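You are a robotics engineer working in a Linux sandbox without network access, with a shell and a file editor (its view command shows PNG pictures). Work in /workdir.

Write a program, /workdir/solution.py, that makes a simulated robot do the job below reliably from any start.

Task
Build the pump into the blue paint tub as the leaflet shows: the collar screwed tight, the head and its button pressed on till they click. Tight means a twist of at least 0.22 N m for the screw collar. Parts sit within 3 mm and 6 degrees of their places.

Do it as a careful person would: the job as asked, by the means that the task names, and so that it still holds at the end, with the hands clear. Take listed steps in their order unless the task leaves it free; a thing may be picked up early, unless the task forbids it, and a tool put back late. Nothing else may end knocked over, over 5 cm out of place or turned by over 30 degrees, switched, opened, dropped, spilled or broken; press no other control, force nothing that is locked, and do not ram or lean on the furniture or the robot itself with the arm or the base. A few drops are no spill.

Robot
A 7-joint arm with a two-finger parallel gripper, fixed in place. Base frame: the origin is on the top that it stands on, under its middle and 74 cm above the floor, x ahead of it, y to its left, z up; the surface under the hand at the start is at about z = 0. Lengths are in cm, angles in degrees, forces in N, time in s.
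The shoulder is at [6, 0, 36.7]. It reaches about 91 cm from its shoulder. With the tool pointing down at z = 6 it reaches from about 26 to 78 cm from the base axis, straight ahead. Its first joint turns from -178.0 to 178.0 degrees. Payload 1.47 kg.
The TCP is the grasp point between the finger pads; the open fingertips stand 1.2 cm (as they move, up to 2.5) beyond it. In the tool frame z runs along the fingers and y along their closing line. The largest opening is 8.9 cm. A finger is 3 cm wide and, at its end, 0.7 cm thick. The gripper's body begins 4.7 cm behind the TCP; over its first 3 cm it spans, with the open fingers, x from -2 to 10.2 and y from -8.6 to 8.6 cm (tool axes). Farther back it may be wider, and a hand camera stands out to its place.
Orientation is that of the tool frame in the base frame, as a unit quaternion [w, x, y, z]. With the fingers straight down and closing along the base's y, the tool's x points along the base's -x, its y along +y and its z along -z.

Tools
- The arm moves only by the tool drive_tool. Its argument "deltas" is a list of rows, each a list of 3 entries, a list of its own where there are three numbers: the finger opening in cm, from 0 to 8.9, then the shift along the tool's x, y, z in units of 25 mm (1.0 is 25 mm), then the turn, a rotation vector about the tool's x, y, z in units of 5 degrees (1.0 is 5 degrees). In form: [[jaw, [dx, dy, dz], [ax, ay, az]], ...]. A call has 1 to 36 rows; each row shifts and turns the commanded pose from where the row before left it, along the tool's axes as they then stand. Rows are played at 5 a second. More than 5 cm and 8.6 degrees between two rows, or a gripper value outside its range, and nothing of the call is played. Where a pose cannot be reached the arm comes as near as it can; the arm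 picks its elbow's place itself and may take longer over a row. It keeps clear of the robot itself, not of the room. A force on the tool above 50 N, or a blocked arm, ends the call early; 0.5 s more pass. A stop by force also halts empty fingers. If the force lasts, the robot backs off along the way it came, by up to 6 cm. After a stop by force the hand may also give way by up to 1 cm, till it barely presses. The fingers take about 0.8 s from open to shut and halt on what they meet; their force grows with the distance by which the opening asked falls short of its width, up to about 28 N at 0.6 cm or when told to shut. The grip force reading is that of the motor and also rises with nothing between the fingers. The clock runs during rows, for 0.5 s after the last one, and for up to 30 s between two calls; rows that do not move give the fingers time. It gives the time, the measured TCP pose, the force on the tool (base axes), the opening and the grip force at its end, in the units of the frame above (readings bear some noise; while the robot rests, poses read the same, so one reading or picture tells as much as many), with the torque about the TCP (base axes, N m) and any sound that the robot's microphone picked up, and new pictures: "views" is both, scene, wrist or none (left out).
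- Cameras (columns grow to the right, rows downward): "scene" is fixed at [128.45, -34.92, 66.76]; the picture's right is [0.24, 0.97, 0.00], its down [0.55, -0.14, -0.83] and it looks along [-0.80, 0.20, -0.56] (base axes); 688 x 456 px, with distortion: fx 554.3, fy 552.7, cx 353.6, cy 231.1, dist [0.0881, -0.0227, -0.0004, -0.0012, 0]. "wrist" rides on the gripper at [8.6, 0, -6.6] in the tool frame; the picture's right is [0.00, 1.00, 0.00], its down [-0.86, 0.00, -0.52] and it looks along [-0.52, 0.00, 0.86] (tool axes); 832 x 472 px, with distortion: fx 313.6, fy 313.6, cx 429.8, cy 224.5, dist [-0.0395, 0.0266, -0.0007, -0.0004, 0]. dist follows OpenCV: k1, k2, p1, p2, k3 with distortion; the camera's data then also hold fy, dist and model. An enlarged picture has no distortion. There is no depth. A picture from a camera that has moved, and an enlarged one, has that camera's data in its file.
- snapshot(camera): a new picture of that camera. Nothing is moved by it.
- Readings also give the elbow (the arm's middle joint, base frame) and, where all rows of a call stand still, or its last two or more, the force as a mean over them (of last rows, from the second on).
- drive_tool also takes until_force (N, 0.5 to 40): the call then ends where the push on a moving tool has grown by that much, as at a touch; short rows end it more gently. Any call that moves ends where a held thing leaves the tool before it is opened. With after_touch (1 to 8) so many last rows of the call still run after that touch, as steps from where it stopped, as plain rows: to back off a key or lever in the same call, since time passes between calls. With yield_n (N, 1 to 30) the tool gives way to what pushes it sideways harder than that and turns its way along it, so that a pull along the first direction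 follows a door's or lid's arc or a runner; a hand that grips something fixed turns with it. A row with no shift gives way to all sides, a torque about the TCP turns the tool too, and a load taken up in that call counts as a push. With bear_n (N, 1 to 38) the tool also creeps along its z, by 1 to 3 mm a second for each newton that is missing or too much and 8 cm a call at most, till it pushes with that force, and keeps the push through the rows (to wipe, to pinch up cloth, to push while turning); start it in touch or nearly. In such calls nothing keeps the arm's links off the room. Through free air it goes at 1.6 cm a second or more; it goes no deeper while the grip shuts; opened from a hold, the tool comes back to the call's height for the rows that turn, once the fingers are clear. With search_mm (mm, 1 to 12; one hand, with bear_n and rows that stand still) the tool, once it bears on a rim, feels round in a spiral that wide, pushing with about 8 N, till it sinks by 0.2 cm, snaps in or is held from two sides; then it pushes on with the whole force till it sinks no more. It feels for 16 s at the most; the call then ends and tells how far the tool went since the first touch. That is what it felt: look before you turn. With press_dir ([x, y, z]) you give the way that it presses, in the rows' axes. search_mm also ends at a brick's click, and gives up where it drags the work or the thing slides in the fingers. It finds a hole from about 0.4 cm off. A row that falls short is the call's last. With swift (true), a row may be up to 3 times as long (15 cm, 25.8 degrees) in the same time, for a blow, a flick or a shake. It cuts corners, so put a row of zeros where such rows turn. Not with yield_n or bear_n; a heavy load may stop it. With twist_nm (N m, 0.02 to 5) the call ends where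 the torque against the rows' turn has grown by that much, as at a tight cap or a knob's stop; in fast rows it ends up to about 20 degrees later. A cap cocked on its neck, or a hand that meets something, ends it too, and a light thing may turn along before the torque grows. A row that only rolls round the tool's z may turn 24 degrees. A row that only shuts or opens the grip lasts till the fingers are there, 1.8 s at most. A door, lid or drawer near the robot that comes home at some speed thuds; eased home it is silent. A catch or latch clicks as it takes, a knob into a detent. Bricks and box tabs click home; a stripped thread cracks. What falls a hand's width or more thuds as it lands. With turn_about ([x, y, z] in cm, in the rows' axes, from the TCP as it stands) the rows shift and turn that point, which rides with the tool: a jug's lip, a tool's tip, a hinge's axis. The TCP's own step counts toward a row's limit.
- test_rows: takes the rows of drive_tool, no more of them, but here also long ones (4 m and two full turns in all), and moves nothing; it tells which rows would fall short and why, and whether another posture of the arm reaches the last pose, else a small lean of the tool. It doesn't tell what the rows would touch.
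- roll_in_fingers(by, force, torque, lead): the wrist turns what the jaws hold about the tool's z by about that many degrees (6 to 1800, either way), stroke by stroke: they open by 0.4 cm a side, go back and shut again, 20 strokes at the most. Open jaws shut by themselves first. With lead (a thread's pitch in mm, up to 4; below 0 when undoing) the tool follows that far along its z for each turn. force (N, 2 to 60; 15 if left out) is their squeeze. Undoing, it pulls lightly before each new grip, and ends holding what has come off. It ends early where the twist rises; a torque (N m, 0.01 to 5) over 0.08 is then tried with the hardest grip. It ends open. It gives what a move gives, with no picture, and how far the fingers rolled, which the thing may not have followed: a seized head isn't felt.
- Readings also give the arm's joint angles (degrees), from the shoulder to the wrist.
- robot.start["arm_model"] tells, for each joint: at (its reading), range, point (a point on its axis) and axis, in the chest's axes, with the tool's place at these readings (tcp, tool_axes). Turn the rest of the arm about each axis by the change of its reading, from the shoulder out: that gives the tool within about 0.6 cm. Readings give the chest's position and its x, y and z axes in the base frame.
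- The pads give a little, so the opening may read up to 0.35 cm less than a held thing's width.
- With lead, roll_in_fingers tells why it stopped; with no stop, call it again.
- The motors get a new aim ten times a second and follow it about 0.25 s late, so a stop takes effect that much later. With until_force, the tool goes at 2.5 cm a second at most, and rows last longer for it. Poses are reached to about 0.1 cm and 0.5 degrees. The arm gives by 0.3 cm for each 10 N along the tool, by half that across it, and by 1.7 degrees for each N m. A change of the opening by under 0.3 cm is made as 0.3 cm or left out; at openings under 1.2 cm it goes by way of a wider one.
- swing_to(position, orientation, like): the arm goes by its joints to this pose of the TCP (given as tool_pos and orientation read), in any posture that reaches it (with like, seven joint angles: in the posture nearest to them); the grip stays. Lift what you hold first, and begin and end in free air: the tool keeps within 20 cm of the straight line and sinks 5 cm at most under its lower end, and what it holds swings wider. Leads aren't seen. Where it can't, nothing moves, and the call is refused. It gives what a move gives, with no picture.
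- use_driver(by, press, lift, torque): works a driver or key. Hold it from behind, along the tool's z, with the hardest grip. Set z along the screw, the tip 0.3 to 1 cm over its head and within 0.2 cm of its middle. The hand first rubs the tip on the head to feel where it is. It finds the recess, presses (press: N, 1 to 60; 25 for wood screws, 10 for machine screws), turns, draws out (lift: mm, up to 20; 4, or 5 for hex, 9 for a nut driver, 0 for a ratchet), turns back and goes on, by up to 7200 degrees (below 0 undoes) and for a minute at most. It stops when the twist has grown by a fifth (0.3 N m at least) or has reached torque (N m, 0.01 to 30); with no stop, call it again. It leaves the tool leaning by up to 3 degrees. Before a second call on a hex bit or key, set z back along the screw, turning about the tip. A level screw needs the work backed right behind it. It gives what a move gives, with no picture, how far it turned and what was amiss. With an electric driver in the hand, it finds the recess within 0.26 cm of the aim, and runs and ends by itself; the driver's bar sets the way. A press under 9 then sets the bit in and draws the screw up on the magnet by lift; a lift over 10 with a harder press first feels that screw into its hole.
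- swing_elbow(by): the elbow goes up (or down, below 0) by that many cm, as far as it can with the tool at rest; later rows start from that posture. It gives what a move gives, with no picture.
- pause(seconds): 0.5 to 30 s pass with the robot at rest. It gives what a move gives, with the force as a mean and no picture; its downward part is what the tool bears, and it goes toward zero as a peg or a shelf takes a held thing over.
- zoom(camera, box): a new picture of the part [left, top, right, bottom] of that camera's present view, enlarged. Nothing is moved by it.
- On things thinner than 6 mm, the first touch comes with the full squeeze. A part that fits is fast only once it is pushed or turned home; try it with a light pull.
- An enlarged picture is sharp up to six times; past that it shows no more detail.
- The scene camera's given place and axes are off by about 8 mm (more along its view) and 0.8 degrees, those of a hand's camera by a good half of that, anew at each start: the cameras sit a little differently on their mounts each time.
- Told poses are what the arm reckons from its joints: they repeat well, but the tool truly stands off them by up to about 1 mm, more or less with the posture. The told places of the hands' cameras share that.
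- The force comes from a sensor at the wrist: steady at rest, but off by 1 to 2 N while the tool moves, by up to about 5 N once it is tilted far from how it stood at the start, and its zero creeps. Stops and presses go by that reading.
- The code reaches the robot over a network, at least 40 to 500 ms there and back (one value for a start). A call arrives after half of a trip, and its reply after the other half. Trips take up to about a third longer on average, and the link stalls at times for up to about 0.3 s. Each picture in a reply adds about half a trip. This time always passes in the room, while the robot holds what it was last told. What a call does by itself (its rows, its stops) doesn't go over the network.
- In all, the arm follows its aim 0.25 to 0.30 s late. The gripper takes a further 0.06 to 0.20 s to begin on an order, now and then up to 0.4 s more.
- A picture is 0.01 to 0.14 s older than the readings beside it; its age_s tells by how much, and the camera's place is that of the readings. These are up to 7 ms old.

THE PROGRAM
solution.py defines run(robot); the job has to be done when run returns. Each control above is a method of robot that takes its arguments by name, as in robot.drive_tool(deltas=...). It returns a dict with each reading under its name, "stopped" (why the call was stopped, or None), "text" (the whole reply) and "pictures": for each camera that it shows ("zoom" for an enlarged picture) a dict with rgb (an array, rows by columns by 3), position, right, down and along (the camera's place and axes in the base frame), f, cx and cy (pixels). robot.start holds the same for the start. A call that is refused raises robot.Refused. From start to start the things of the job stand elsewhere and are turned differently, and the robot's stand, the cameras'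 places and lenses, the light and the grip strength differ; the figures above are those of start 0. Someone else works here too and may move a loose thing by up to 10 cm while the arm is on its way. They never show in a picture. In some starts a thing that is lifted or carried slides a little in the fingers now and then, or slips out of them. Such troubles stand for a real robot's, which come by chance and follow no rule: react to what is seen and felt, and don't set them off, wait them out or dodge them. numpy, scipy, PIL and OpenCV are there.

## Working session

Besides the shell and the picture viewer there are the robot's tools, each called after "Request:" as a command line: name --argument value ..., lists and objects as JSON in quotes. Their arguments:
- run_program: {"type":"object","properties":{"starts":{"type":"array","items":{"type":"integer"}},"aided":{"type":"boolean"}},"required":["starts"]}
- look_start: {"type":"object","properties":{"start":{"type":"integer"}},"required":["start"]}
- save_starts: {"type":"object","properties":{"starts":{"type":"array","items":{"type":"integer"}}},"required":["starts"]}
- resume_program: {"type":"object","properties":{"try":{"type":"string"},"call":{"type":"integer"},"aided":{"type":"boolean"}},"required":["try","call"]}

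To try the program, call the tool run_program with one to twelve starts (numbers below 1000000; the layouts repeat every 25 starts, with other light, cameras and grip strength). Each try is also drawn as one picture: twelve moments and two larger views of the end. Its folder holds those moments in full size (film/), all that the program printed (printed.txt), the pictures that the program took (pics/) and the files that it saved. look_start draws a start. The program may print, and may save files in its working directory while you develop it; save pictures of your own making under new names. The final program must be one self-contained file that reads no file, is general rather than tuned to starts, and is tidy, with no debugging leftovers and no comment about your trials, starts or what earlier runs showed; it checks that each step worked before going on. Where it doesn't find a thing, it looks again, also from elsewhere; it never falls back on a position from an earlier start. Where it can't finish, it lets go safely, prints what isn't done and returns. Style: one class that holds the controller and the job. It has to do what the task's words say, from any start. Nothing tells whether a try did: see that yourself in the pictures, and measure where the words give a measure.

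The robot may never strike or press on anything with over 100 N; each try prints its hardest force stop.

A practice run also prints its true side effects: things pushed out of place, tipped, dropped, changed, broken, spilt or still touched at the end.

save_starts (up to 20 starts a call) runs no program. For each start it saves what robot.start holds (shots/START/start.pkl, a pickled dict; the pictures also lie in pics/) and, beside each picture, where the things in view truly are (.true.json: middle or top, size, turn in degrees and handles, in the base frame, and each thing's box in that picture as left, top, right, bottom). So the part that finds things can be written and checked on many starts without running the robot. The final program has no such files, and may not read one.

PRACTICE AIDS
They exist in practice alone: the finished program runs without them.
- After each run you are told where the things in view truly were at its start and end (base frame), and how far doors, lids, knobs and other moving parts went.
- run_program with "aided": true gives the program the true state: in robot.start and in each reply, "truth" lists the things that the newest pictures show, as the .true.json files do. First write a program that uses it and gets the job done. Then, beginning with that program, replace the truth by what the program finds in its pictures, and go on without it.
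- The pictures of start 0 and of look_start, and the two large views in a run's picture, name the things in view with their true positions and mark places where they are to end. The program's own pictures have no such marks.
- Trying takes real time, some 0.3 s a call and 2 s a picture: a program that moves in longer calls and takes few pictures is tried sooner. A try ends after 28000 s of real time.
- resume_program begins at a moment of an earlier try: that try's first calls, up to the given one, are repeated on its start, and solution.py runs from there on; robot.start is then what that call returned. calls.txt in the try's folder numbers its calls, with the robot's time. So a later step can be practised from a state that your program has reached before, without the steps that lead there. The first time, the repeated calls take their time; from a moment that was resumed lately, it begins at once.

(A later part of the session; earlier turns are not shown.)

```bash
cd /workdir && cat dev/p4_arm.py dev/p6_plan.py
```

```text
    # The arm's geometry

    def chain(self, angles):
        """For sets of joint angles: the tool's pose, and a point on each joint's axis and that axis."""
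        frame = np.tile(self.chest, (len(angles), 1, 1))
        points, axes = [], []
        for point, axis, change in zip(self.model["point"], unit(self.model["axis"]), (angles - self.model["at"]).T):
            points.append(frame[:, :3, :3] @ point + frame[:, :3, 3])
            axes.append(frame[:, :3, :3] @ axis)
            frame = frame @ pose(point, np.outer(change, axis)) @ pose(-point)
        tool = pose(self.model["tcp"])
        tool[:3, :3] = Rotation.from_matrix(self.model["tool_axes"].T).as_matrix()
        return frame @ tool, np.stack(points, 1), np.stack(axes, 1)

    def postures(self, frames, seed=None):
        """Joint angles for tool poses, with the elbow up, and for each a cost that is infinite if out of reach."""
        low, high = (self.model["range"] + [8, -8]).T
        low[3] = 34
        if seed is None:
            swivel = heading(frames[:, :3, 3] - 25 * frames[:, :3, 2] - self.model["point"][0])
            roll = wrapped(swivel - heading(frames[:, :3, 1]) - 90)
            seed = np.c_[swivel, np.tile([20, 0, 100, 0, 60], (len(frames), 1)), roll]
        angles = np.broadcast_to(seed, (len(frames), 7)).astype(float)
        for _ in range(16):
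            tool, points, axes = self.chain(angles)
            miss = np.c_[frames[:, :3, 3] - tool[:, :3, 3], 0.4 * turn_between(tool, frames)]
            effect = np.concatenate([np.radians(np.cross(axes, tool[:, None, :3, 3] - points)), 0.4 * axes], 2)
            back = np.clip(angles, low, high) - angles
            stiffness = np.where(back != 0, 1.0, 2e-4)
            stiffness[:, 2], back[:, 2] = 2e-4, -angles[:, 2]
            system = effect @ np.swapaxes(effect, 1, 2) + stiffness[:, None] * np.eye(7)
            step = np.linalg.solve(system, effect @ miss[..., None] + (stiffness * back)[..., None])[..., 0]
            angles = angles + step / np.maximum(1, abs(step).max(1, keepdims=True) / 25)
        reached = (np.linalg.norm(miss, axis=1) < 0.3) & np.all((angles > low - 3) & (angles < high + 3), 1)
        strain = (np.maximum(0, 1 - np.minimum(angles - low, high - angles) / 25) ** 2).sum(1)
        strain += (angles[:, 2] / 40) ** 2 + 0.3 * (angles[:, 4] / 90) ** 2 + 0.2 * (angles[:, 6] / 180) ** 2
        return angles, np.where(reached, strain, np.inf)

    @staticmethod
    def hand_spheres(opening):
        """Spheres (x, y, z, radius in the tool frame) that fill the fingers, the gripper and its camera."""
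        tip, half = fingertip(opening), opening / 2
        pivot, root = np.array([3.5, -9.1]), np.array([half + 2.6, tip - 6.1])
        knuckle = pivot + 0.6 * (root - pivot) + 1.2 * unit(root - pivot)[::-1] * [1, -1]
        side = [(x, half + 0.35, tip - 0.35, 0.35) for x in (-1.15, -0.4, 0.4, 1.15)]
        side += [(x, half + 0.65, tip - back, 0.65) for x in (-0.85, 0, 0.85) for back in (1.2, 2.2, 3.2)]
        side += [(0, half + 1.3, tip - 4.7, 1.3), (0, *(root + [0.2, -0.6]), 1.5), (0, *knuckle, 1.7),
                 (0, 3, -7.8, 2.9), (0, 1.7, -11.5, 4.1), (-4.2, 1, -10.6, 2.6), (0, 4.5, -17, 3.3)]
        body = [(0, 0, -7.4, 2.7), (9.4, 0, -7.8, 2.9), (6, 0, -11, 2.4), (0, 0, -17, 5.2), (0, 0, -24, 6)]
        return np.vstack([side, np.array(side) * [1, -1, 1, 1], body])

    def shape_of(self, name):
        return self.placed(SHAPES[name], self.things[name])

    def room(self, centres, radii, skip=()):
        """For each set of spheres, the least gap to the table and the things on it (8 cm at the most)."""
        gap = np.minimum(centres[..., 2] - radii, 8.0)
        gap[(gap > 0.1) & (gap < 1.5)] = 1.5
        for name, frame in self.things.items():
            if name not in skip and name != self.held:
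                centre, size = self.middle(SHAPES[name])
                local = (centres - frame[:3, 3]) @ frame[:3, :3]
                near = np.linalg.norm(local - centre, axis=-1) - size - radii < gap
                reach = np.broadcast_to(radii, gap.shape)[near] + (0.4 if name in ("leaflet", "wall", "stand") else 0)
                gap[near] = np.minimum(gap[near], self.distance(SHAPES[name], local[near]) - reach)
        return gap.min(-1)

    def hand_room(self, frames, opening, skip=()):
        spheres = self.hand_spheres(opening)
        return self.room(moved(frames, spheres[:, :3]), spheres[:, 3], skip)

    def arm_room(self, angles):
        """The gap between the arm's links in these postures and all else."""
        _, shoulder, _, elbow, forearm, _, wrist = np.moveaxis(self.chain(angles)[1], 1, 0)
        centres = [shoulder + k * (elbow - shoulder) for k in (0.6, 0.8)]
        centres += [elbow + k * (forearm - elbow) for k in (0, 0.2, 0.4, 0.6, 0.8, 1)] + [wrist]
        return self.room(np.stack(centres, 1), 7.0, skip=["column"])

    def part_room(self, name, frames, skip=()):
        """The gap between a part at these poses and all else."""
        rings = [self.skin(piece, 8) for piece in SHAPES[name]]
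        points = np.vstack([np.vstack([ring, (ring[1:] + ring[:-1]) / 2]).reshape(-1, 3) for ring in rings])
        return self.room(moved(frames, points), 0.0, (name, *skip))

    def path_room(self, angles):
        """The gap that the arm, the hand and what it holds have in these postures."""
        frames = self.chain(angles)[0]
        gap = np.minimum(self.hand_room(frames, self.opening), self.arm_room(angles) + 1.5)
        return np.minimum(gap, self.part_room(self.held, frames @ self.hold)) if self.held else gap

    # Moving

    def note(self, reply):
        """Takes in the readings of a reply."""
        self.reading = reply
        self.angles = np.array(reply["joint angles"], float)
        self.tool = pose(reply["tool_pos"])
        self.tool[:3, :3] = Rotation.from_quat(np.roll(reply["orientation"], -1)).as_matrix()
        self.clicked |= any(word in str(reply.get("heard")) for word in ("snap", "click"))
        if self.held:
            self.things[self.held] = self.tool @ self.hold
        return reply

    def drive(self, rows, **stops):
        """Plays rows of (shift, turn) in the tool's axes; tells whether something stopped them."""
        deltas = [[self.opening, (shift / 2.5).tolist(), (turn / 5).tolist()] for shift, turn in np.array(rows, float)]
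        self.note(self.robot.drive_tool(deltas=deltas, **stops))
        self.check_hold()
        return bool(self.reading["stopped"])

    def check_hold(self):
        if self.held and abs(self.reading["gripper_width"] - self.width) > 0.4:
            raise Setback(f"the {self.held} slipped in the fingers or out of them")

    def glide(self, target, speed=10, **stops):
        """Moves the tool in a straight line at a speed (cm/s); tells whether something stopped it."""
        shift, turn = target[:3, 3] - self.tool[:3, 3], turn_between(self.tool, target)
        count = int(np.ceil(max(np.linalg.norm(shift) / (speed / 5), np.linalg.norm(turn) / 7, 0.1)))
        axes = (pose(turn=np.outer(np.arange(count) / count, turn)) @ self.tool)[:, :3, :3]
        rows = np.array([shift, turn]) @ axes / count
        return any(self.drive(rows[first:first + 36], **stops) for first in range(0, count, 36))

    def settle(self, target):
        """Moves the tool to a pose and takes up what is left; tells whether something stopped it."""
        for _ in range(3):
            off = np.linalg.norm(target[:3, 3] - self.tool[:3, 3]), np.linalg.norm(turn_between(self.tool, target))
            if off[0] < 0.04 and off[1] < 0.3:
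                break
            if self.glide(target):
                return True
        return False

    def set_fingers(self, opening):
        self.opening = float(np.clip(opening, 0, 8.9))
        self.drive([STILL, STILL])

    def ways_out(self, angles):
        """Ways from a posture into free air, as lists of postures: none, up, back, aside, and with the arm drawn in."""
        def lifted(start, by):
            return start + by * np.array([0, -1, 0, 0, 0, np.cos(np.radians(start[4])), 0])

        tool = self.chain(angles[None])[0][0]
        shifts = np.vstack([10 * UP, -12 * tool[:3, 2], 5 * level(np.arange(0, 360, 45.0)) + 4 * UP])
        above, behind, *around = self.postures(pose(shifts) @ tool, angles)[0]
        halfway = (angles + around) / 2
        aside = around[np.argmax(self.path_room(np.array(around)) + 2 * self.path_room(halfway))]
        drawn_in = np.r_[angles[0], DRAWN_IN, angles[6]]
        ways = [[], [lifted(angles, 10)], [lifted(angles, 22)], [above], [behind], [aside], [lifted(angles, 38)],
                [above, lifted(above, 22)], [aside, lifted(aside, 22)], [behind, drawn_in], [above, drawn_in],
                [aside, drawn_in]]
        low, high = self.model["range"].T
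        return [way for way in ways if all(np.all((stop > low + 1) & (stop < high - 1)) for stop in way)]

    def route(self, goal):
        """Postures on a clear way to a posture: straight by the joints, or with the arm raised in between."""
        ends = np.array([self.angles, goal])
        tips, room_at_ends = self.chain(ends)[0][:, :3, 3], self.path_room(ends)

        @functools.lru_cache(None)
        def leg(start, end):
            path = np.linspace(start, end, int(abs(np.subtract(end, start)).max() / 2.5) + 3)
            return self.path_room(path), np.linalg.norm(self.chain(path)[0][:, None, :3, 3] - tips, axis=2)

        pairs = itertools.product(enumerate(self.ways_out(self.angles)), enumerate(self.ways_out(goal)))
        pairs = sorted(pairs, key=lambda pair: pair[0][0] + pair[1][0])
        routes = [away + back[::-1] + [goal] for (_, away), (_, back) in pairs]
        for margin, growth in ((2.5, 0.1), (1.2, 0.03), (0.5, 0.0)):
            for stops in routes:
                legs = (leg(tuple(start), tuple(end)) for start, end in zip([self.angles] + stops, stops))
                if all(np.all(room > np.minimum(margin, (room_at_ends - 0.2 + growth * apart).min(1)))
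                       for room, apart in legs):
                    return stops
        return None

    def swing(self, stops, target):
        """Swings the arm through free air by these postures, to end at a pose; tells whether it took the moves."""
        legs = [np.linspace(a, b, int(abs(b - a)[:6].max() / 70) + 2)[1:] for a, b in zip([self.angles] + stops, stops)]
        path = np.vstack(legs)
        for angles, frame in zip(path, [*self.chain(path)[0][:-1], target]):
            turn = np.roll(Rotation.from_matrix(frame[:3, :3]).as_quat(), 1)
            try:
                self.note(self.robot.swing_to(position=frame[:3, 3].tolist(), orientation=turn.tolist(),
                                              like=angles.tolist()))
            except self.robot.Refused:
                return False
            if self.reading["stopped"]:
                raise Setback(f"the arm was stopped on its way ({self.reading['stopped']})")
        self.note(self.robot.pause(seconds=0.5))
        self.check_hold()
        return True

    def travel_to_best(self, frames, angles, cost):
        """Takes the tool to the cheapest of some poses that it has a clear way to."""
        for index in np.argsort(cost)[:min(8, np.isfinite(cost).sum())]:
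            stops = self.route(angles[index])
            if stops and self.swing(stops, frames[index]):
                return
        raise Setback("no clear way for the arm")

    def travel(self, target, angles):
        self.travel_to_best([target], [angles], np.zeros(1))

    # Planning grips

    @staticmethod
    def pad_places(name, lean, limits):
        """For a lean of the tool on a part: places of the tool in the part's frame, and how well each grips."""
        width, (bottom, top) = GRIPS[name][:2]
        tip, turn = fingertip(width), hand_frame(0, lean)[:3, :3]
        out, up = np.meshgrid(np.arange(-1.5, 1.51, 0.1), np.arange(bottom - 1.5, top + 1.5, 0.05))
        places = np.c_[out.ravel(), 0 * out.ravel(), up.ravel()] - turn[:, 2] * (tip - 1)
        line = np.outer(np.linspace(bottom, top, 15), UP)
        x, _, z = np.moveaxis((line - places[:, None]) @ turn, 2, 0)
        inset = np.minimum(1.5 - abs(x), 1.85 - abs(z - tip + 2))
        contact = (np.clip(inset, 0, 0.5) / 0.5).mean(1) * (top - bottom)
        merit = contact / min(top - bottom, 2.2)
        merit = np.minimum(merit, 0.9 + 0.1 * merit) + 0.03 * inset.max(1).clip(0, 1.5) - 0.02 * abs(x).min(1)
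        corners = places[:, None] + np.array([[-1.5, 0, tip], [1.5, 0, tip], [-1.5, 0, -2], [1.5, 0, -2]]) @ turn.T
        rim = np.stack([(np.array([side, 0, limits[1]]) - places) @ turn for side in np.linspace(-1.6, 1.6, 5)], 1)
        clear = ~np.any((abs(rim[..., 0]) < 1.5) & (rim[..., 2] < tip), 1) | (limits[1] > 50)
        good = (corners[..., 2].min(1) >= limits[0]) & clear & (merit > 0.2)
        merit += 0.01 * places[:, 2] * (1 if limits[1] < 50 else -1)
        return places[good], corners[good], merit[good]

    def grips(self, name, limits, step):
        """Ways to grip a part where it lies: the tool in the part's frame, and a cost for each."""
        part, found, costs = self.things[name], [], []
        angles = np.arange(0, 360, step)
        if name == "head":
            angles = angles[abs(np.sin(np.radians(angles))) < 0.55]
        for lean in np.arange(-180, 180, 10):
            tools = part @ spin(angles) @ hand_frame(0, lean)
            turns = list(spin(angles)[(abs(tools[:, 2, 1]) < 0.14) & (tools[:, 2, 2] < -0.4)])
            places, corners, merit = self.pad_places(name, lean, limits) if turns else ([], [], [])
            for turn in turns if len(places) else []:
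                lowest = (corners @ (part @ turn)[2, :3]).min(1) + part[2, 3]
                options = [np.where(lowest > floor + 0.15, merit, -1) for floor in (0, PLATE, 2.2)]
                if name in ("barrel", "piston"):
                    ends = np.percentile(places[:, 2], [15, 40]), np.percentile(places[:, 2], [60, 85])
                    options += [np.where(places[:, 2] < end, options[0], -1) for end in ends[0]]
                    options += [np.where(places[:, 2] > end, options[0], -1) for end in ends[1]]
                for best in {option.argmax() for option in options if option.max() > 0}:
                    found.append(turn @ hand_frame(0, lean, places[best]))
                    costs.append(3 * (1.1 - merit[best]) + (lean_of(part @ found[-1]) / 50 - 3.6) ** 2)
        return np.array(found).reshape(-1, 4, 4), np.array(costs)

    def rate(self, frames, opening, rise, skip=()):
        """For tool poses that are entered from rise above: the posture up there, and a cost (infinite if unfit)."""
        gap = np.min([self.hand_room(raised(frames, rise * k), opening, skip) for k in (0, 0.1, 0.25, 0.5, 1)], 0)
        cost = np.where(gap > 0.1, 0.25 / (gap.clip(0.1, 1.5)), np.inf)
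        angles, free = np.zeros((len(frames), 7)), np.isfinite(cost)
        if free.any():
            below, strain = self.postures(frames[free])
            angles[free], more = self.postures(raised(frames[free], rise), below)
            clear = np.minimum(self.arm_room(below), self.arm_room(angles[free])) > 0.5
            cost[free] += np.where(clear, np.maximum(strain, more), np.inf)
        return angles, cost

    @staticmethod
    def repeats(frames, tried):
        """For each tool pose, how many of those tried before are turned much like it."""
        return sum(np.linalg.norm(turn_between(frames, each), axis=1) < 25 for each in tried)

    @staticmethod
    def release_height(name, grip):
        """How high a part's origin is when it is let go: on its seat, or as near as the fingers can take it."""
        seat, rim, _ = LEVELS[name]
        tip = fingertip(GRIPS[name][0])
        return max(seat, rim + 0.25 - moved(grip, np.array([[1.5, 0, tip], [-1.5, 0, tip]]))[:, 2].min())

    def ways_in(self, name, grip):
        """For a grip on a part: tool poses that hold it over the tub, their postures and their costs."""
        height, hover = self.release_height(name, grip), LEVELS[name][2] + HOVER
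        yaws = np.array([self.label]) if name == "head" else np.arange(0, 360, 15.0)
        frames = pose(self.things["tub"][:3, 3] * [1, 1, 0] + height * UP) @ spin(yaws) @ grip
        angles, cost = self.rate(frames, GRIPS[name][0] + SPREAD, hover - height)
        sight = unit((self.lens(self.cameras["scene"])[:3, 3] - frames[:, :3, 3]) * [1, 1, 0])
        _, across, behind = np.einsum("ni,nij->jn", -sight, frames[:, :3, :3])
        cost += 0.4 * abs(across) + 1.5 * np.maximum(behind - 0.3, 0) + np.maximum(-frames[:, 2, 0], 0)
        cost += 0.5 * (self.hand_room(frames, 0, self.built) < 3)
        return raised(frames, hover - height), angles, cost + (lean_of(grip) / 70 - 2.57) ** 2 * (name != "barrel")

    def free_spots(self):
        """Three places on the table, within easy reach, that have the most room round them."""
        spots, reach = self.table, np.linalg.norm(self.table, axis=1)
        gaps = {name: self.distance(self.shape_of(name), spots + 2 * UP) for name in self.things if name != self.held}
        room = np.min([gap - 6 * (name in ("tub", "leaflet", "wall", "stand")) for name, gap in gaps.items()], 0)
        merit = np.minimum(room, 11) - (abs(reach - 49) / 14) ** 3 - np.maximum(abs(heading(spots)) - 80, 0)
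        chosen = []
        for _ in range(3):
            chosen.append(spots[merit.argmax()])
            merit -= 10 * (np.linalg.norm(spots - chosen[-1], axis=1) < 6)
        return np.array(chosen)

    def ways_down(self, name, grip, spots):
        """For a grip on a part: tool poses over free spots that set it down as upright as may be, and so on."""
        yaws, tilts = grid(np.arange(0, 360, 30), np.arange(-40, 66, 5))
        parts = hand_frame(yaws, tilts) @ np.linalg.inv(grip)
        astray = abs(lean_of(parts) - LOOKS[name][2][0])
        if name in ("ball", "spring", "sleeve"):
            astray = np.minimum(astray, 180 - astray) * (name != "ball")
        parts[:, :3, 3] -= moved(parts, self.middle(SHAPES[name])[0])[:, 0]
        parts = raised(parts, -np.array([self.lowest(name, part) for part in parts]))
        parts = (pose(spots)[:, None] @ parts).reshape(-1, 4, 4)
        frames = parts @ grip
        angles, cost = self.rate(raised(frames, 0.1), GRIPS[name][0] + SPREAD, RISE, [name])
        cost += np.where(self.part_room(name, raised(parts, 0.2)) > 1, 0, np.inf)
        if name == "barrel":
            again = parts @ hand_frame(0, 80, (1, 0, 11))
            again[:, :3, :3] = hand_frame(heading(parts[:, :3, 2]), 0)[:, :3, :3]
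            again[:, 2, 3] = 3.5
            cost += self.rate(again, GRIPS[name][0] + SPREAD, RISE, [name])[1]
        return raised(frames, RISE), angles, cost + np.tile(astray, len(spots)) / 8

    def plan(self, name, direct, step=15, rolls=(0,)):
        """The best grip on a loose part in which it can go straight to the tub, or else to a free spot; if any.

        It is given as the part's pose, the tool's pose in its frame at the pick and once it is held, and the posture
        over it. The grips tried lie step degrees apart, and lean sideways by the angles in rolls.
        """
        _, _, (lowest, highest), for_tub = GRIPS[name]
        ends = [pose()] + [pose(2 * self.middle(SHAPES[name])[0], (180, 0, 0))] * (name in ("spring", "sleeve"))
        spots, options, lying = None if direct else self.free_spots(), [], self.things[name]
        for end in ends:
            self.things[name] = lying @ end
            options += self.options(name, (for_tub if direct else lowest, highest), step, rolls, spots)
        self.things[name] = lying
        return min(options, key=lambda option: option[0])[1:] if options else None

    def in_the_way(self, name):
        """The loose neighbours of a part, nearest first, without which it could be gripped."""
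        loose = [other for other in STEPS if other in self.things and other not in (*self.built, name)]
        gaps = {other: self.distance(self.shape_of(name), self.centre_of(other)) for other in loose}
        for other in sorted(loose, key=gaps.get)[:3]:
            frame = self.things.pop(other)
            freed = gaps[other] < 20 and (self.plan(name, True) or self.plan(name, False, *CRAMPED))
            self.things[other] = frame
            if freed:
                yield other

    def options(self, name, limits, step, rolls, spots):
        """Grips that can be reached and then taken on to the tub, or to one of the spots; each with its cost first."""
        part, width = self.things[name], GRIPS[name][0]
        grips, cost = self.grips(name, limits, step)
        if not len(grips):
            return []
        pad = (fingertip(width) - 0.7) * UP
        picks = np.concatenate([grips @ pose(pad, (roll, 0, 0)) @ pose(-pad) for roll in rolls])
        angles, more = self.rate(part @ picks, width + SPREAD, RISE)
        cost = more + np.add.outer(np.abs(rolls) / 10, cost).ravel()
        cost += 1.5 * self.repeats(part @ picks, self.tried)
        options, onward = [], {}
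        for index in np.argsort(cost)[:np.isfinite(cost).sum()]:
            grip = grips[index % len(grips)]
            kind = tuple((grip if name == "head" else grip[2]).ravel().round(2))
            if options and (cost[index] > min(option[0] for option in options) or len(onward) > 12):
                break
            if kind not in onward:
                ways = self.ways_in(name, grip) if spots is None else self.ways_down(name, grip, spots)
                onward[kind] = ways[2].min()
            if np.isfinite(onward[kind]):
                options.append((cost[index] + onward[kind], part, picks[index], grip, angles[index]))
        return options
```

```bash
cd /workdir && cat dev/p8_job.py
```

```text
    # Handling parts

    def pick(self, name, frame, pick, grip, angles):
        """Goes over a part, makes sure from there that it is still in its place, and lifts it."""
        self.things[name], width = frame, GRIPS[name][0]
        self.tried.append(frame @ pick)
        self.set_fingers(width + SPREAD)
        self.travel(raised(frame @ pick, RISE), angles)
        view = self.zoom_on("wrist", self.centre_of(name), self.middle(SHAPES[name])[1] + 1.5)
        frame, shown = self.pin_down(name, frame, view, self.sights)
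        self.report("pick", name, frame, view)  # dev
        if shown < 0.45 or np.linalg.norm(self.centre_of(name, frame) - self.centre_of(name)) > 0.8:
            raise Setback(f"the {name} is no longer where it was")
        self.things[name], target = frame, frame @ pick
        self.settle(raised(target, RISE))
        if self.glide(raised(target, 1.5), until_force=6) or self.settle(raised(target, 1.5)):
            raise Setback(f"the fingers met something over the {name}")
        if self.glide(target, until_force=5) and self.tool[2, 3] > target[2, 3] + 0.3:
            raise Setback(f"the fingers met something beside the {name}")
        self.set_fingers(0)
        if abs(self.reading["gripper_width"] - width + 0.12) > 0.4:
            raise Setback(f"the {name} is not between the fingers as it should be")
        self.held, self.width = name, self.reading["gripper_width"]
        self.hold = np.linalg.inv(self.tool) @ target @ np.linalg.inv(grip)
        self.glide(raised(self.tool, RISE), 6)

    def let_go(self, rise):
        self.held = None
        self.set_fingers(self.width + SPREAD)
        self.glide(raised(self.tool, rise), 6)

    def set_down(self):
        """Puts the held part on a free spot of the table."""
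        self.near_seat = False
        self.travel_to_best(*self.ways_down(self.held, np.linalg.inv(self.hold), self.free_spots()))
        self.glide(raised(self.tool, -RISE - 0.3), until_force=3)
        self.let_go(RISE)

    def seat_under(self, name):
        """The built part that takes this one, and the point of it to aim at."""
        under = {"barrel": "tub", "button": "head"}.get(name, "piston" if "piston" in self.built else "barrel")
        return under, moved(self.things[under], self.top_of(under) * UP)[0]

    def aim(self, name):
        """Measures the held part and what takes it in the same pictures; gives the point to aim at if both are seen."""
        under, point = self.seat_under(name)
        views = self.both_views((point + self.centre_of(name)) / 2, {"barrel": 8.5, "piston": 7}.get(name, 4.5))
        shift, shown = self.measure_stack(views, 0.7)
        if shown < 0.3:
            return None
        self.shift_stack(shift)
        if under != "tub":
            play = [0.1, 0.1, 0.05, 3, 3, 0] if under == "piston" else [0.1, 0.1, 0.05, 1, 1, 0]
            frame, shown = self.measure(SHAPES[under], self.things[under], views, play, 0.3, self.screens(under))
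            self.things[under] = frame if shown > 0.3 else self.things[under]
        frame, shown = self.see_held(views)
        self.report("held", name, frame, shown, views)  # dev
        if shown < {"ball": 0.15, "spring": 0.3}.get(name, 0.45):
            return None
        self.hold, self.things[name] = np.linalg.inv(self.tool) @ frame, frame
        return self.seat_under(name)[1]

    def see_held(self, views):
        """The held part's pose and its support: as it was gripped, unless it plainly slid or swung between the pads."""
        name, best = self.held, (-1.0, None, 0.0)
        shape, screens, pad = SHAPES[name], self.screens(name), (fingertip(GRIPS[name][0]) - 1) * UP
        fast, sunk = [0.01, 0.05, 0.01, 0, 0, 0], [0.01, 0.05, 0.5, 0, 0, 0]
        free = [0.5, 0.05, 0.5] + ([0, 0, 0] if name == "ball" else [1, 6, 1])
        trials = [(0.0, fast, 0, 0), (0.05, sunk, 1.0, 0), (0.05, sunk, 2.2, 0), (0.15, free, 0, 0)]
        trials += [(0.15, free, slack, swing) for slack in (1.0, 2.2) for swing in (0, 10, -10, 22, -22)]
        for handicap, play, slack, swing in trials:
            if best[0] < 0.85 - handicap - abs(swing) / 100 and not (swing and name == "ball"):
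                guess = self.tool @ pose(pad, (0, swing, 0)) @ pose(-pad) @ self.hold
                frame, shown = self.measure(shape, guess, views, play, slack, screens, self.tool[:3, :3])
                score = np.dot([0.7, 0.3], [self.support(shape, frame, [view], screens) for view in views])
                handicap += 0.15 * max(0.0, frame[2, 3] - self.things[name][2, 3])
                handicap *= 1.8 if LOOKS[name][0] == "steel" else 1  # gleams make false edges
                best = max(best, (score - handicap, frame, shown), key=lambda each: each[0])
        return best[1:]

    def upright(self, name, place):
        """The tool pose that holds the part upright with its origin at a place."""
        part = self.tool @ self.hold
        part = pose(turn=unit(np.cross(part[:3, 2], UP)) * lean_of(part)) @ part
        if name == "head":
            part = spin(wrapped(self.label - heading(part[:3, 0]))) @ part
        part[:3, 3] = place
        return part @ np.linalg.inv(self.hold)

    def line_up(self, name):
        """Takes the held part upright over the tub; gives the place under it where it has to go down."""
        point, hover, tried = None, LEVELS[name][2] + HOVER, []
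        for _ in range(4):
            if point is None:
                self.follow_tub()
                frames, angles, cost = self.ways_in(name, np.linalg.inv(self.hold))
                self.travel_to_best(frames, angles, cost + 3 * self.repeats(frames, tried))
                tried.append(self.tool)
                point = self.seat_under(name)[1]
            aside = np.cross(self.tool[:3, 1], UP) * 2.0 * (name != "barrel")
            self.settle(self.upright(name, point * [1, 1, 0] + aside + hover * UP))
            point = self.aim(name)
            if point is not None and lean_of(self.things[name]) < 3:
                return point * [1, 1, 0]
        raise Setback(f"the {name} could not be lined up with the tub")

    def enter(self, name):
        """Lines the held part up by sight and lowers it by feel into the mouth of its place; tells if it went in."""
        place, top = self.line_up(name), LEVELS[name][2]
        self.settle(self.upright(name, place + (top + HOVER) * UP))
        entry = max(self.release_height(name, np.linalg.inv(self.hold)), top - 0.8)
        for offset in [0 * UP, *(0.22 * level(np.arange(0, 360, 90.0)))]:
            self.settle(self.upright(name, place + offset + (top + 0.4) * UP))
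            self.tare()
            self.lower(self.upright(name, place + offset + entry * UP), 14)
            self.report("entry", name, offset)  # dev
            if self.clicked or self.things[name][2, 3] < entry + 0.3:
                return True
            self.ease_off()
        self.glide(raised(self.tool, HOVER + 1), 6)
        return False

    def put_in(self, name):
        """Takes the held part down into its place and lets it go."""
        self.near_seat = True
        if not (self.enter(name) or self.enter(name)):
            raise Setback(f"the {name} did not go in")
        height, top = self.release_height(name, np.linalg.inv(self.hold)), LEVELS[name][2]
        guide = {"barrel": "tub", "piston": "barrel", "bush": "barrel", "collar": "barrel"}.get(name, name)
        place = self.things[guide][:3, 3] * [1, 1, 0]
        if name == "head":
            self.lower(self.upright(name, place + (FASTENED[name] - 0.6) * UP), HARDEST)
        elif height < top - 0.8:
            self.lower(self.upright(name, place + height * UP), 12)
        self.report("lowered", name, height)  # dev
        self.ease_off()
        if not self.clicked:
            if self.things[name][2, 3] > height + 0.5:
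                raise Setback(f"the {name} stuck on its way down")
            shift, shown = self.measure_stack(self.both_views(place + 13 * UP, 9), 0.5)
            if shown < 0.3 or abs(shift).max() > 0.8:
                raise Setback(f"the tub is no longer under the {name}")
        self.let_go(max(5.0, top + 3 - height) if name != "barrel" else RISE)

    # Working by feel

    def tare(self):
        self.zero = np.array(self.note(self.robot.pause(seconds=0.5))["force"])

    def felt(self):
        return np.array(self.reading["force"]) - self.zero

    def nudge(self, shift, roll=0):
        """A small shift (base axes) and roll of the tool, and a rest for steady readings."""
        self.drive([[shift @ self.tool[:3, :3], roll * UP], STILL, STILL])

    def lower(self, target, most):
        """Lowers the tool to a pose and tells whether it got there or something clicked.

        Where it meets something, it presses on in small steps up to the force most, and gives way sideways.
        """
        free = self.felt()[2] < 2
        for _ in range(60):
            before = self.tool[2, 3]
            if free:
                self.glide(target, until_force=4)
            else:
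                self.nudge(self.felt() * [0.012, 0.012, 0] - 0.12 * UP)
                target = pose((self.tool[:3, 3] - target[:3, 3]) * [1, 1, 0]) @ target
                self.report("press")  # dev
            if self.clicked or self.tool[2, 3] < target[2, 3] + 0.15:
                return True
            if self.felt()[2] > most or not free and self.reading["stopped"]:
                break
            free = not free and self.felt()[2] < 1 and before - self.tool[2, 3] > 0.08
        return False

    def ease_off(self):
        for _ in range(5):
            if self.felt()[2] < 2:
                break
            self.nudge(self.felt() * [0.012, 0.012, 0.04])

    def over_stack(self, name, height, opening, yaws=np.arange(0, 360, 15.0)):
        """Takes the hand over a built part, with the wrist free to roll; gives the tool's pose at a height there."""
        place = self.things[name][:3, 3] * [1, 1, 0] + height * UP
        frames = hand_frame(yaws, 0, place)
        angles, cost = self.rate(frames, opening, RISE, STEPS)
        self.set_fingers(opening)
        self.travel_to_best(raised(frames, RISE), angles, cost + (angles[:, 6] / 40) ** 2)
        target = frames[abs(wrapped(yaws - heading(self.tool[:3, 0]))).argmin()]
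        self.settle(raised(target, RISE))
        return target

    def screw_collar(self):
        """Rolls the collar down its thread, stroke by stroke, and twists it tight where it stops."""
        opening, height = GRIPS["collar"][0] + 1.4, self.things["collar"][2, 3]
        target = raised(self.over_stack("collar", height + 3.3, opening), -height)
        if self.glide(raised(target, height), until_force=6):
            raise Setback("the fingers met something beside the collar")
        tight = False
        for _ in range(14):
            self.settle(raised(target, height))
            reply = self.note(self.robot.roll_in_fingers(by=120, force=15, torque=0.12, lead=10 * PITCH))
            self.report("rolled", reply)  # dev
            height = max(height - PITCH * reply["fingers rolled"] / 360, FASTENED["collar"] - 0.15)
            if "twist" in str(reply["stopped"]) and height < FASTENED["collar"] + 0.5:
                self.settle(raised(target, height))
                tight = self.twist_tight()
                self.set_fingers(opening)
            if tight:
                break
        self.glide(raised(self.tool, RISE), 6)
        if not tight:
            raise Setback("the collar did not come tight")

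    def twist_tight(self):
        """Twists the collar, bearing on it so that the tub stays put; tells whether it took the torque."""
        self.tare()
        slack, twist = self.reading["torque"][2], 0.0
        self.set_fingers(0)
        for _ in range(20):
            push = self.felt()[2]
            roll = 0 if push < 7 else 1 if twist > 0.1 else 3
            self.nudge(self.felt() * [0.008, 0.008, 0] - np.clip((12 - push) / 30, -0.1, 0.2) * UP, roll)
            twist = min(self.reading["torque"][2], self.note(self.robot.pause(seconds=0.5))["torque"][2]) - slack
            self.report("twist", twist, push)  # dev
            if twist > TIGHT:
                break
        self.ease_off()
        return twist > TIGHT

    def press_home(self, name):
        """Presses on the head or the button with the fingertips, ever harder, till it clicks."""
        opening = 1.2 if name == "head" else 0.0
        target = self.over_stack(name, FASTENED[name] + self.top_of(name) + fingertip(opening), opening)
        self.settle(raised(target, 1.8))
        self.tare()
        self.lower(raised(target, -0.8), HARDEST)
        self.ease_off()
        self.glide(raised(target, RISE))
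        if not self.clicked:
            raise Setback(f"the {name} did not click")

    def aim_spout(self):
        """Looks whether the spout stands over the middle of the label, and turns the head till it does."""
        for _ in range(4):
            self.follow_tub()
            self.label = self.label_heading()
            head = self.things["head"]
            view = self.look_at(self.centre_of("head"), 7, 24, skip=[*STEPS, "tub"])
            options = [self.measure(SHAPES["head"], head @ spin(turn), [view], [0.3, 0.3, 0.05, 1, 1, 8], 0.5,
                                    self.screens("head")) for turn in np.arange(0, 360, 12.0)]
            frame, shown = max(options, key=lambda option: option[1])
            off = wrapped(self.label - heading(frame[:3, 0]))
            self.report("spout", frame, shown, off, view)  # dev
            if shown < 0.5:
                raise Setback("the spout was not seen")
            self.things["head"] = frame
            if abs(off) < 2.5:
                return
            width, (bottom, _) = GRIPS["head"][:2]
            target = self.over_stack("head", FASTENED["head"] + bottom + fingertip(width), width + SPREAD,
                                     heading(frame[:3, 0]) + np.array([0, 180]))
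            if self.glide(target, until_force=6):
                raise Setback("the fingers met something beside the head")
            self.set_fingers(0)
            self.glide(self.tool @ spin(-np.clip(off, -60, 60)), twist_nm=0.4)
            self.set_fingers(width + SPREAD)
            self.glide(raised(self.tool, RISE), 6)
        raise Setback("the spout does not stay over the middle of the label")

    # The job

    def back_off(self):
        """After a setback: up from whatever is near, and no part left in the fingers."""
        for _ in range(3):
            with contextlib.suppress(Setback, self.robot.Refused):
                self.width = self.reading["gripper_width"]
                if self.held and self.width < 0.5:
                    self.lost[self.held] = self.things.pop(self.held)[:3, 3]
                    self.held = None
                if self.opening == 0 and (self.clicked or not self.held):
                    self.held = None
                    self.set_fingers(self.width + SPREAD)
                if self.path_room(self.angles[None])[0] < 4:
                    depth = LEVELS[self.held][2] - self.things[self.held][2, 3] if self.held and self.near_seat else 0
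                    self.glide(raised(self.tool, max(depth, RISE) + HOVER), 6, until_force=15)
                if self.held:
                    self.set_down()
                return

    def fetch(self, name):
        """Picks a part up in a grip in which it can go in; till there is one, moves it or a neighbour elsewhere."""
        for _ in range(6):
            self.locate(name)
            for direct, *fineness in ((True,), (False,), (True, *CRAMPED), (False, *CRAMPED)):
                grip = self.plan(name, direct, *fineness)
                if grip:
                    self.pick(name, *grip)
                    break
            else:
                direct = False
                self.pick_neighbour(name)
            if direct:
                return
            self.set_down()
        raise Setback(f"no grip on the {name} lets it go in")

    def pick_neighbour(self, name):
        """Picks up a loose part that keeps the fingers from another."""
        for other in self.in_the_way(name):
            self.locate(other)
            grip = self.plan(other, False) or self.plan(other, False, *CRAMPED)
            if grip:
                self.pick(other, *grip)
                return
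        raise Setback(f"the {name} can't be gripped where it lies")

    def build_in(self, name):
        """One attempt at a step of the leaflet."""
        self.follow_tub()
        loose = LEVELS[name][0]
        heights = np.arange(FASTENED.get(name, loose), loose + 0.1, 0.5)
        if not (self.near_seat and self.in_place(name, heights)):
            self.near_seat = self.clicked = False
            if name == "head":
                self.label = self.label_heading()
            if not self.held:
                self.fetch(name)
            self.put_in(name)
            if not self.in_place(name, heights if self.clicked else heights[::-1]):
                self.lost[name] = self.things.pop(name)[:3, 3]
                raise Setback(f"the {name} is not seen in its place")
        if name in FASTENED:
            if name == "collar":
                self.screw_collar()
            elif not self.clicked:
                self.press_home(name)
            if not self.in_place(name, [FASTENED[name]]):
                raise Setback(f"the {name} is not seen all the way down")
        self.built.append(name)

    def persist(self, step, *arguments):
        """Does a step, with a new attempt after each setback; tells whether it came off."""
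        for _ in range(ATTEMPTS):
            try:
                step(*arguments)
                return True
            except (Setback, self.robot.Refused) as setback:
                print(f"setback: {setback}")
                self.back_off()
        return False

    def build(self):
        """Does the whole job; gives what is not done."""
        if not self.persist(self.survey):
            return ["nothing is built in"]
        for name in STEPS:
            self.tried, self.near_seat, self.clicked = [], False, False
            if not self.persist(self.build_in, name):
                return [f"the {part} is not built in" for part in STEPS if part not in self.built]
        return [] if self.persist(self.aim_spout) else ["the spout is not over the middle of the label"]


def run(robot):
    undone = PumpBuilder(robot).build()
    print("Not done: " + "; ".join(undone) if undone else "The pump is built in.")
```

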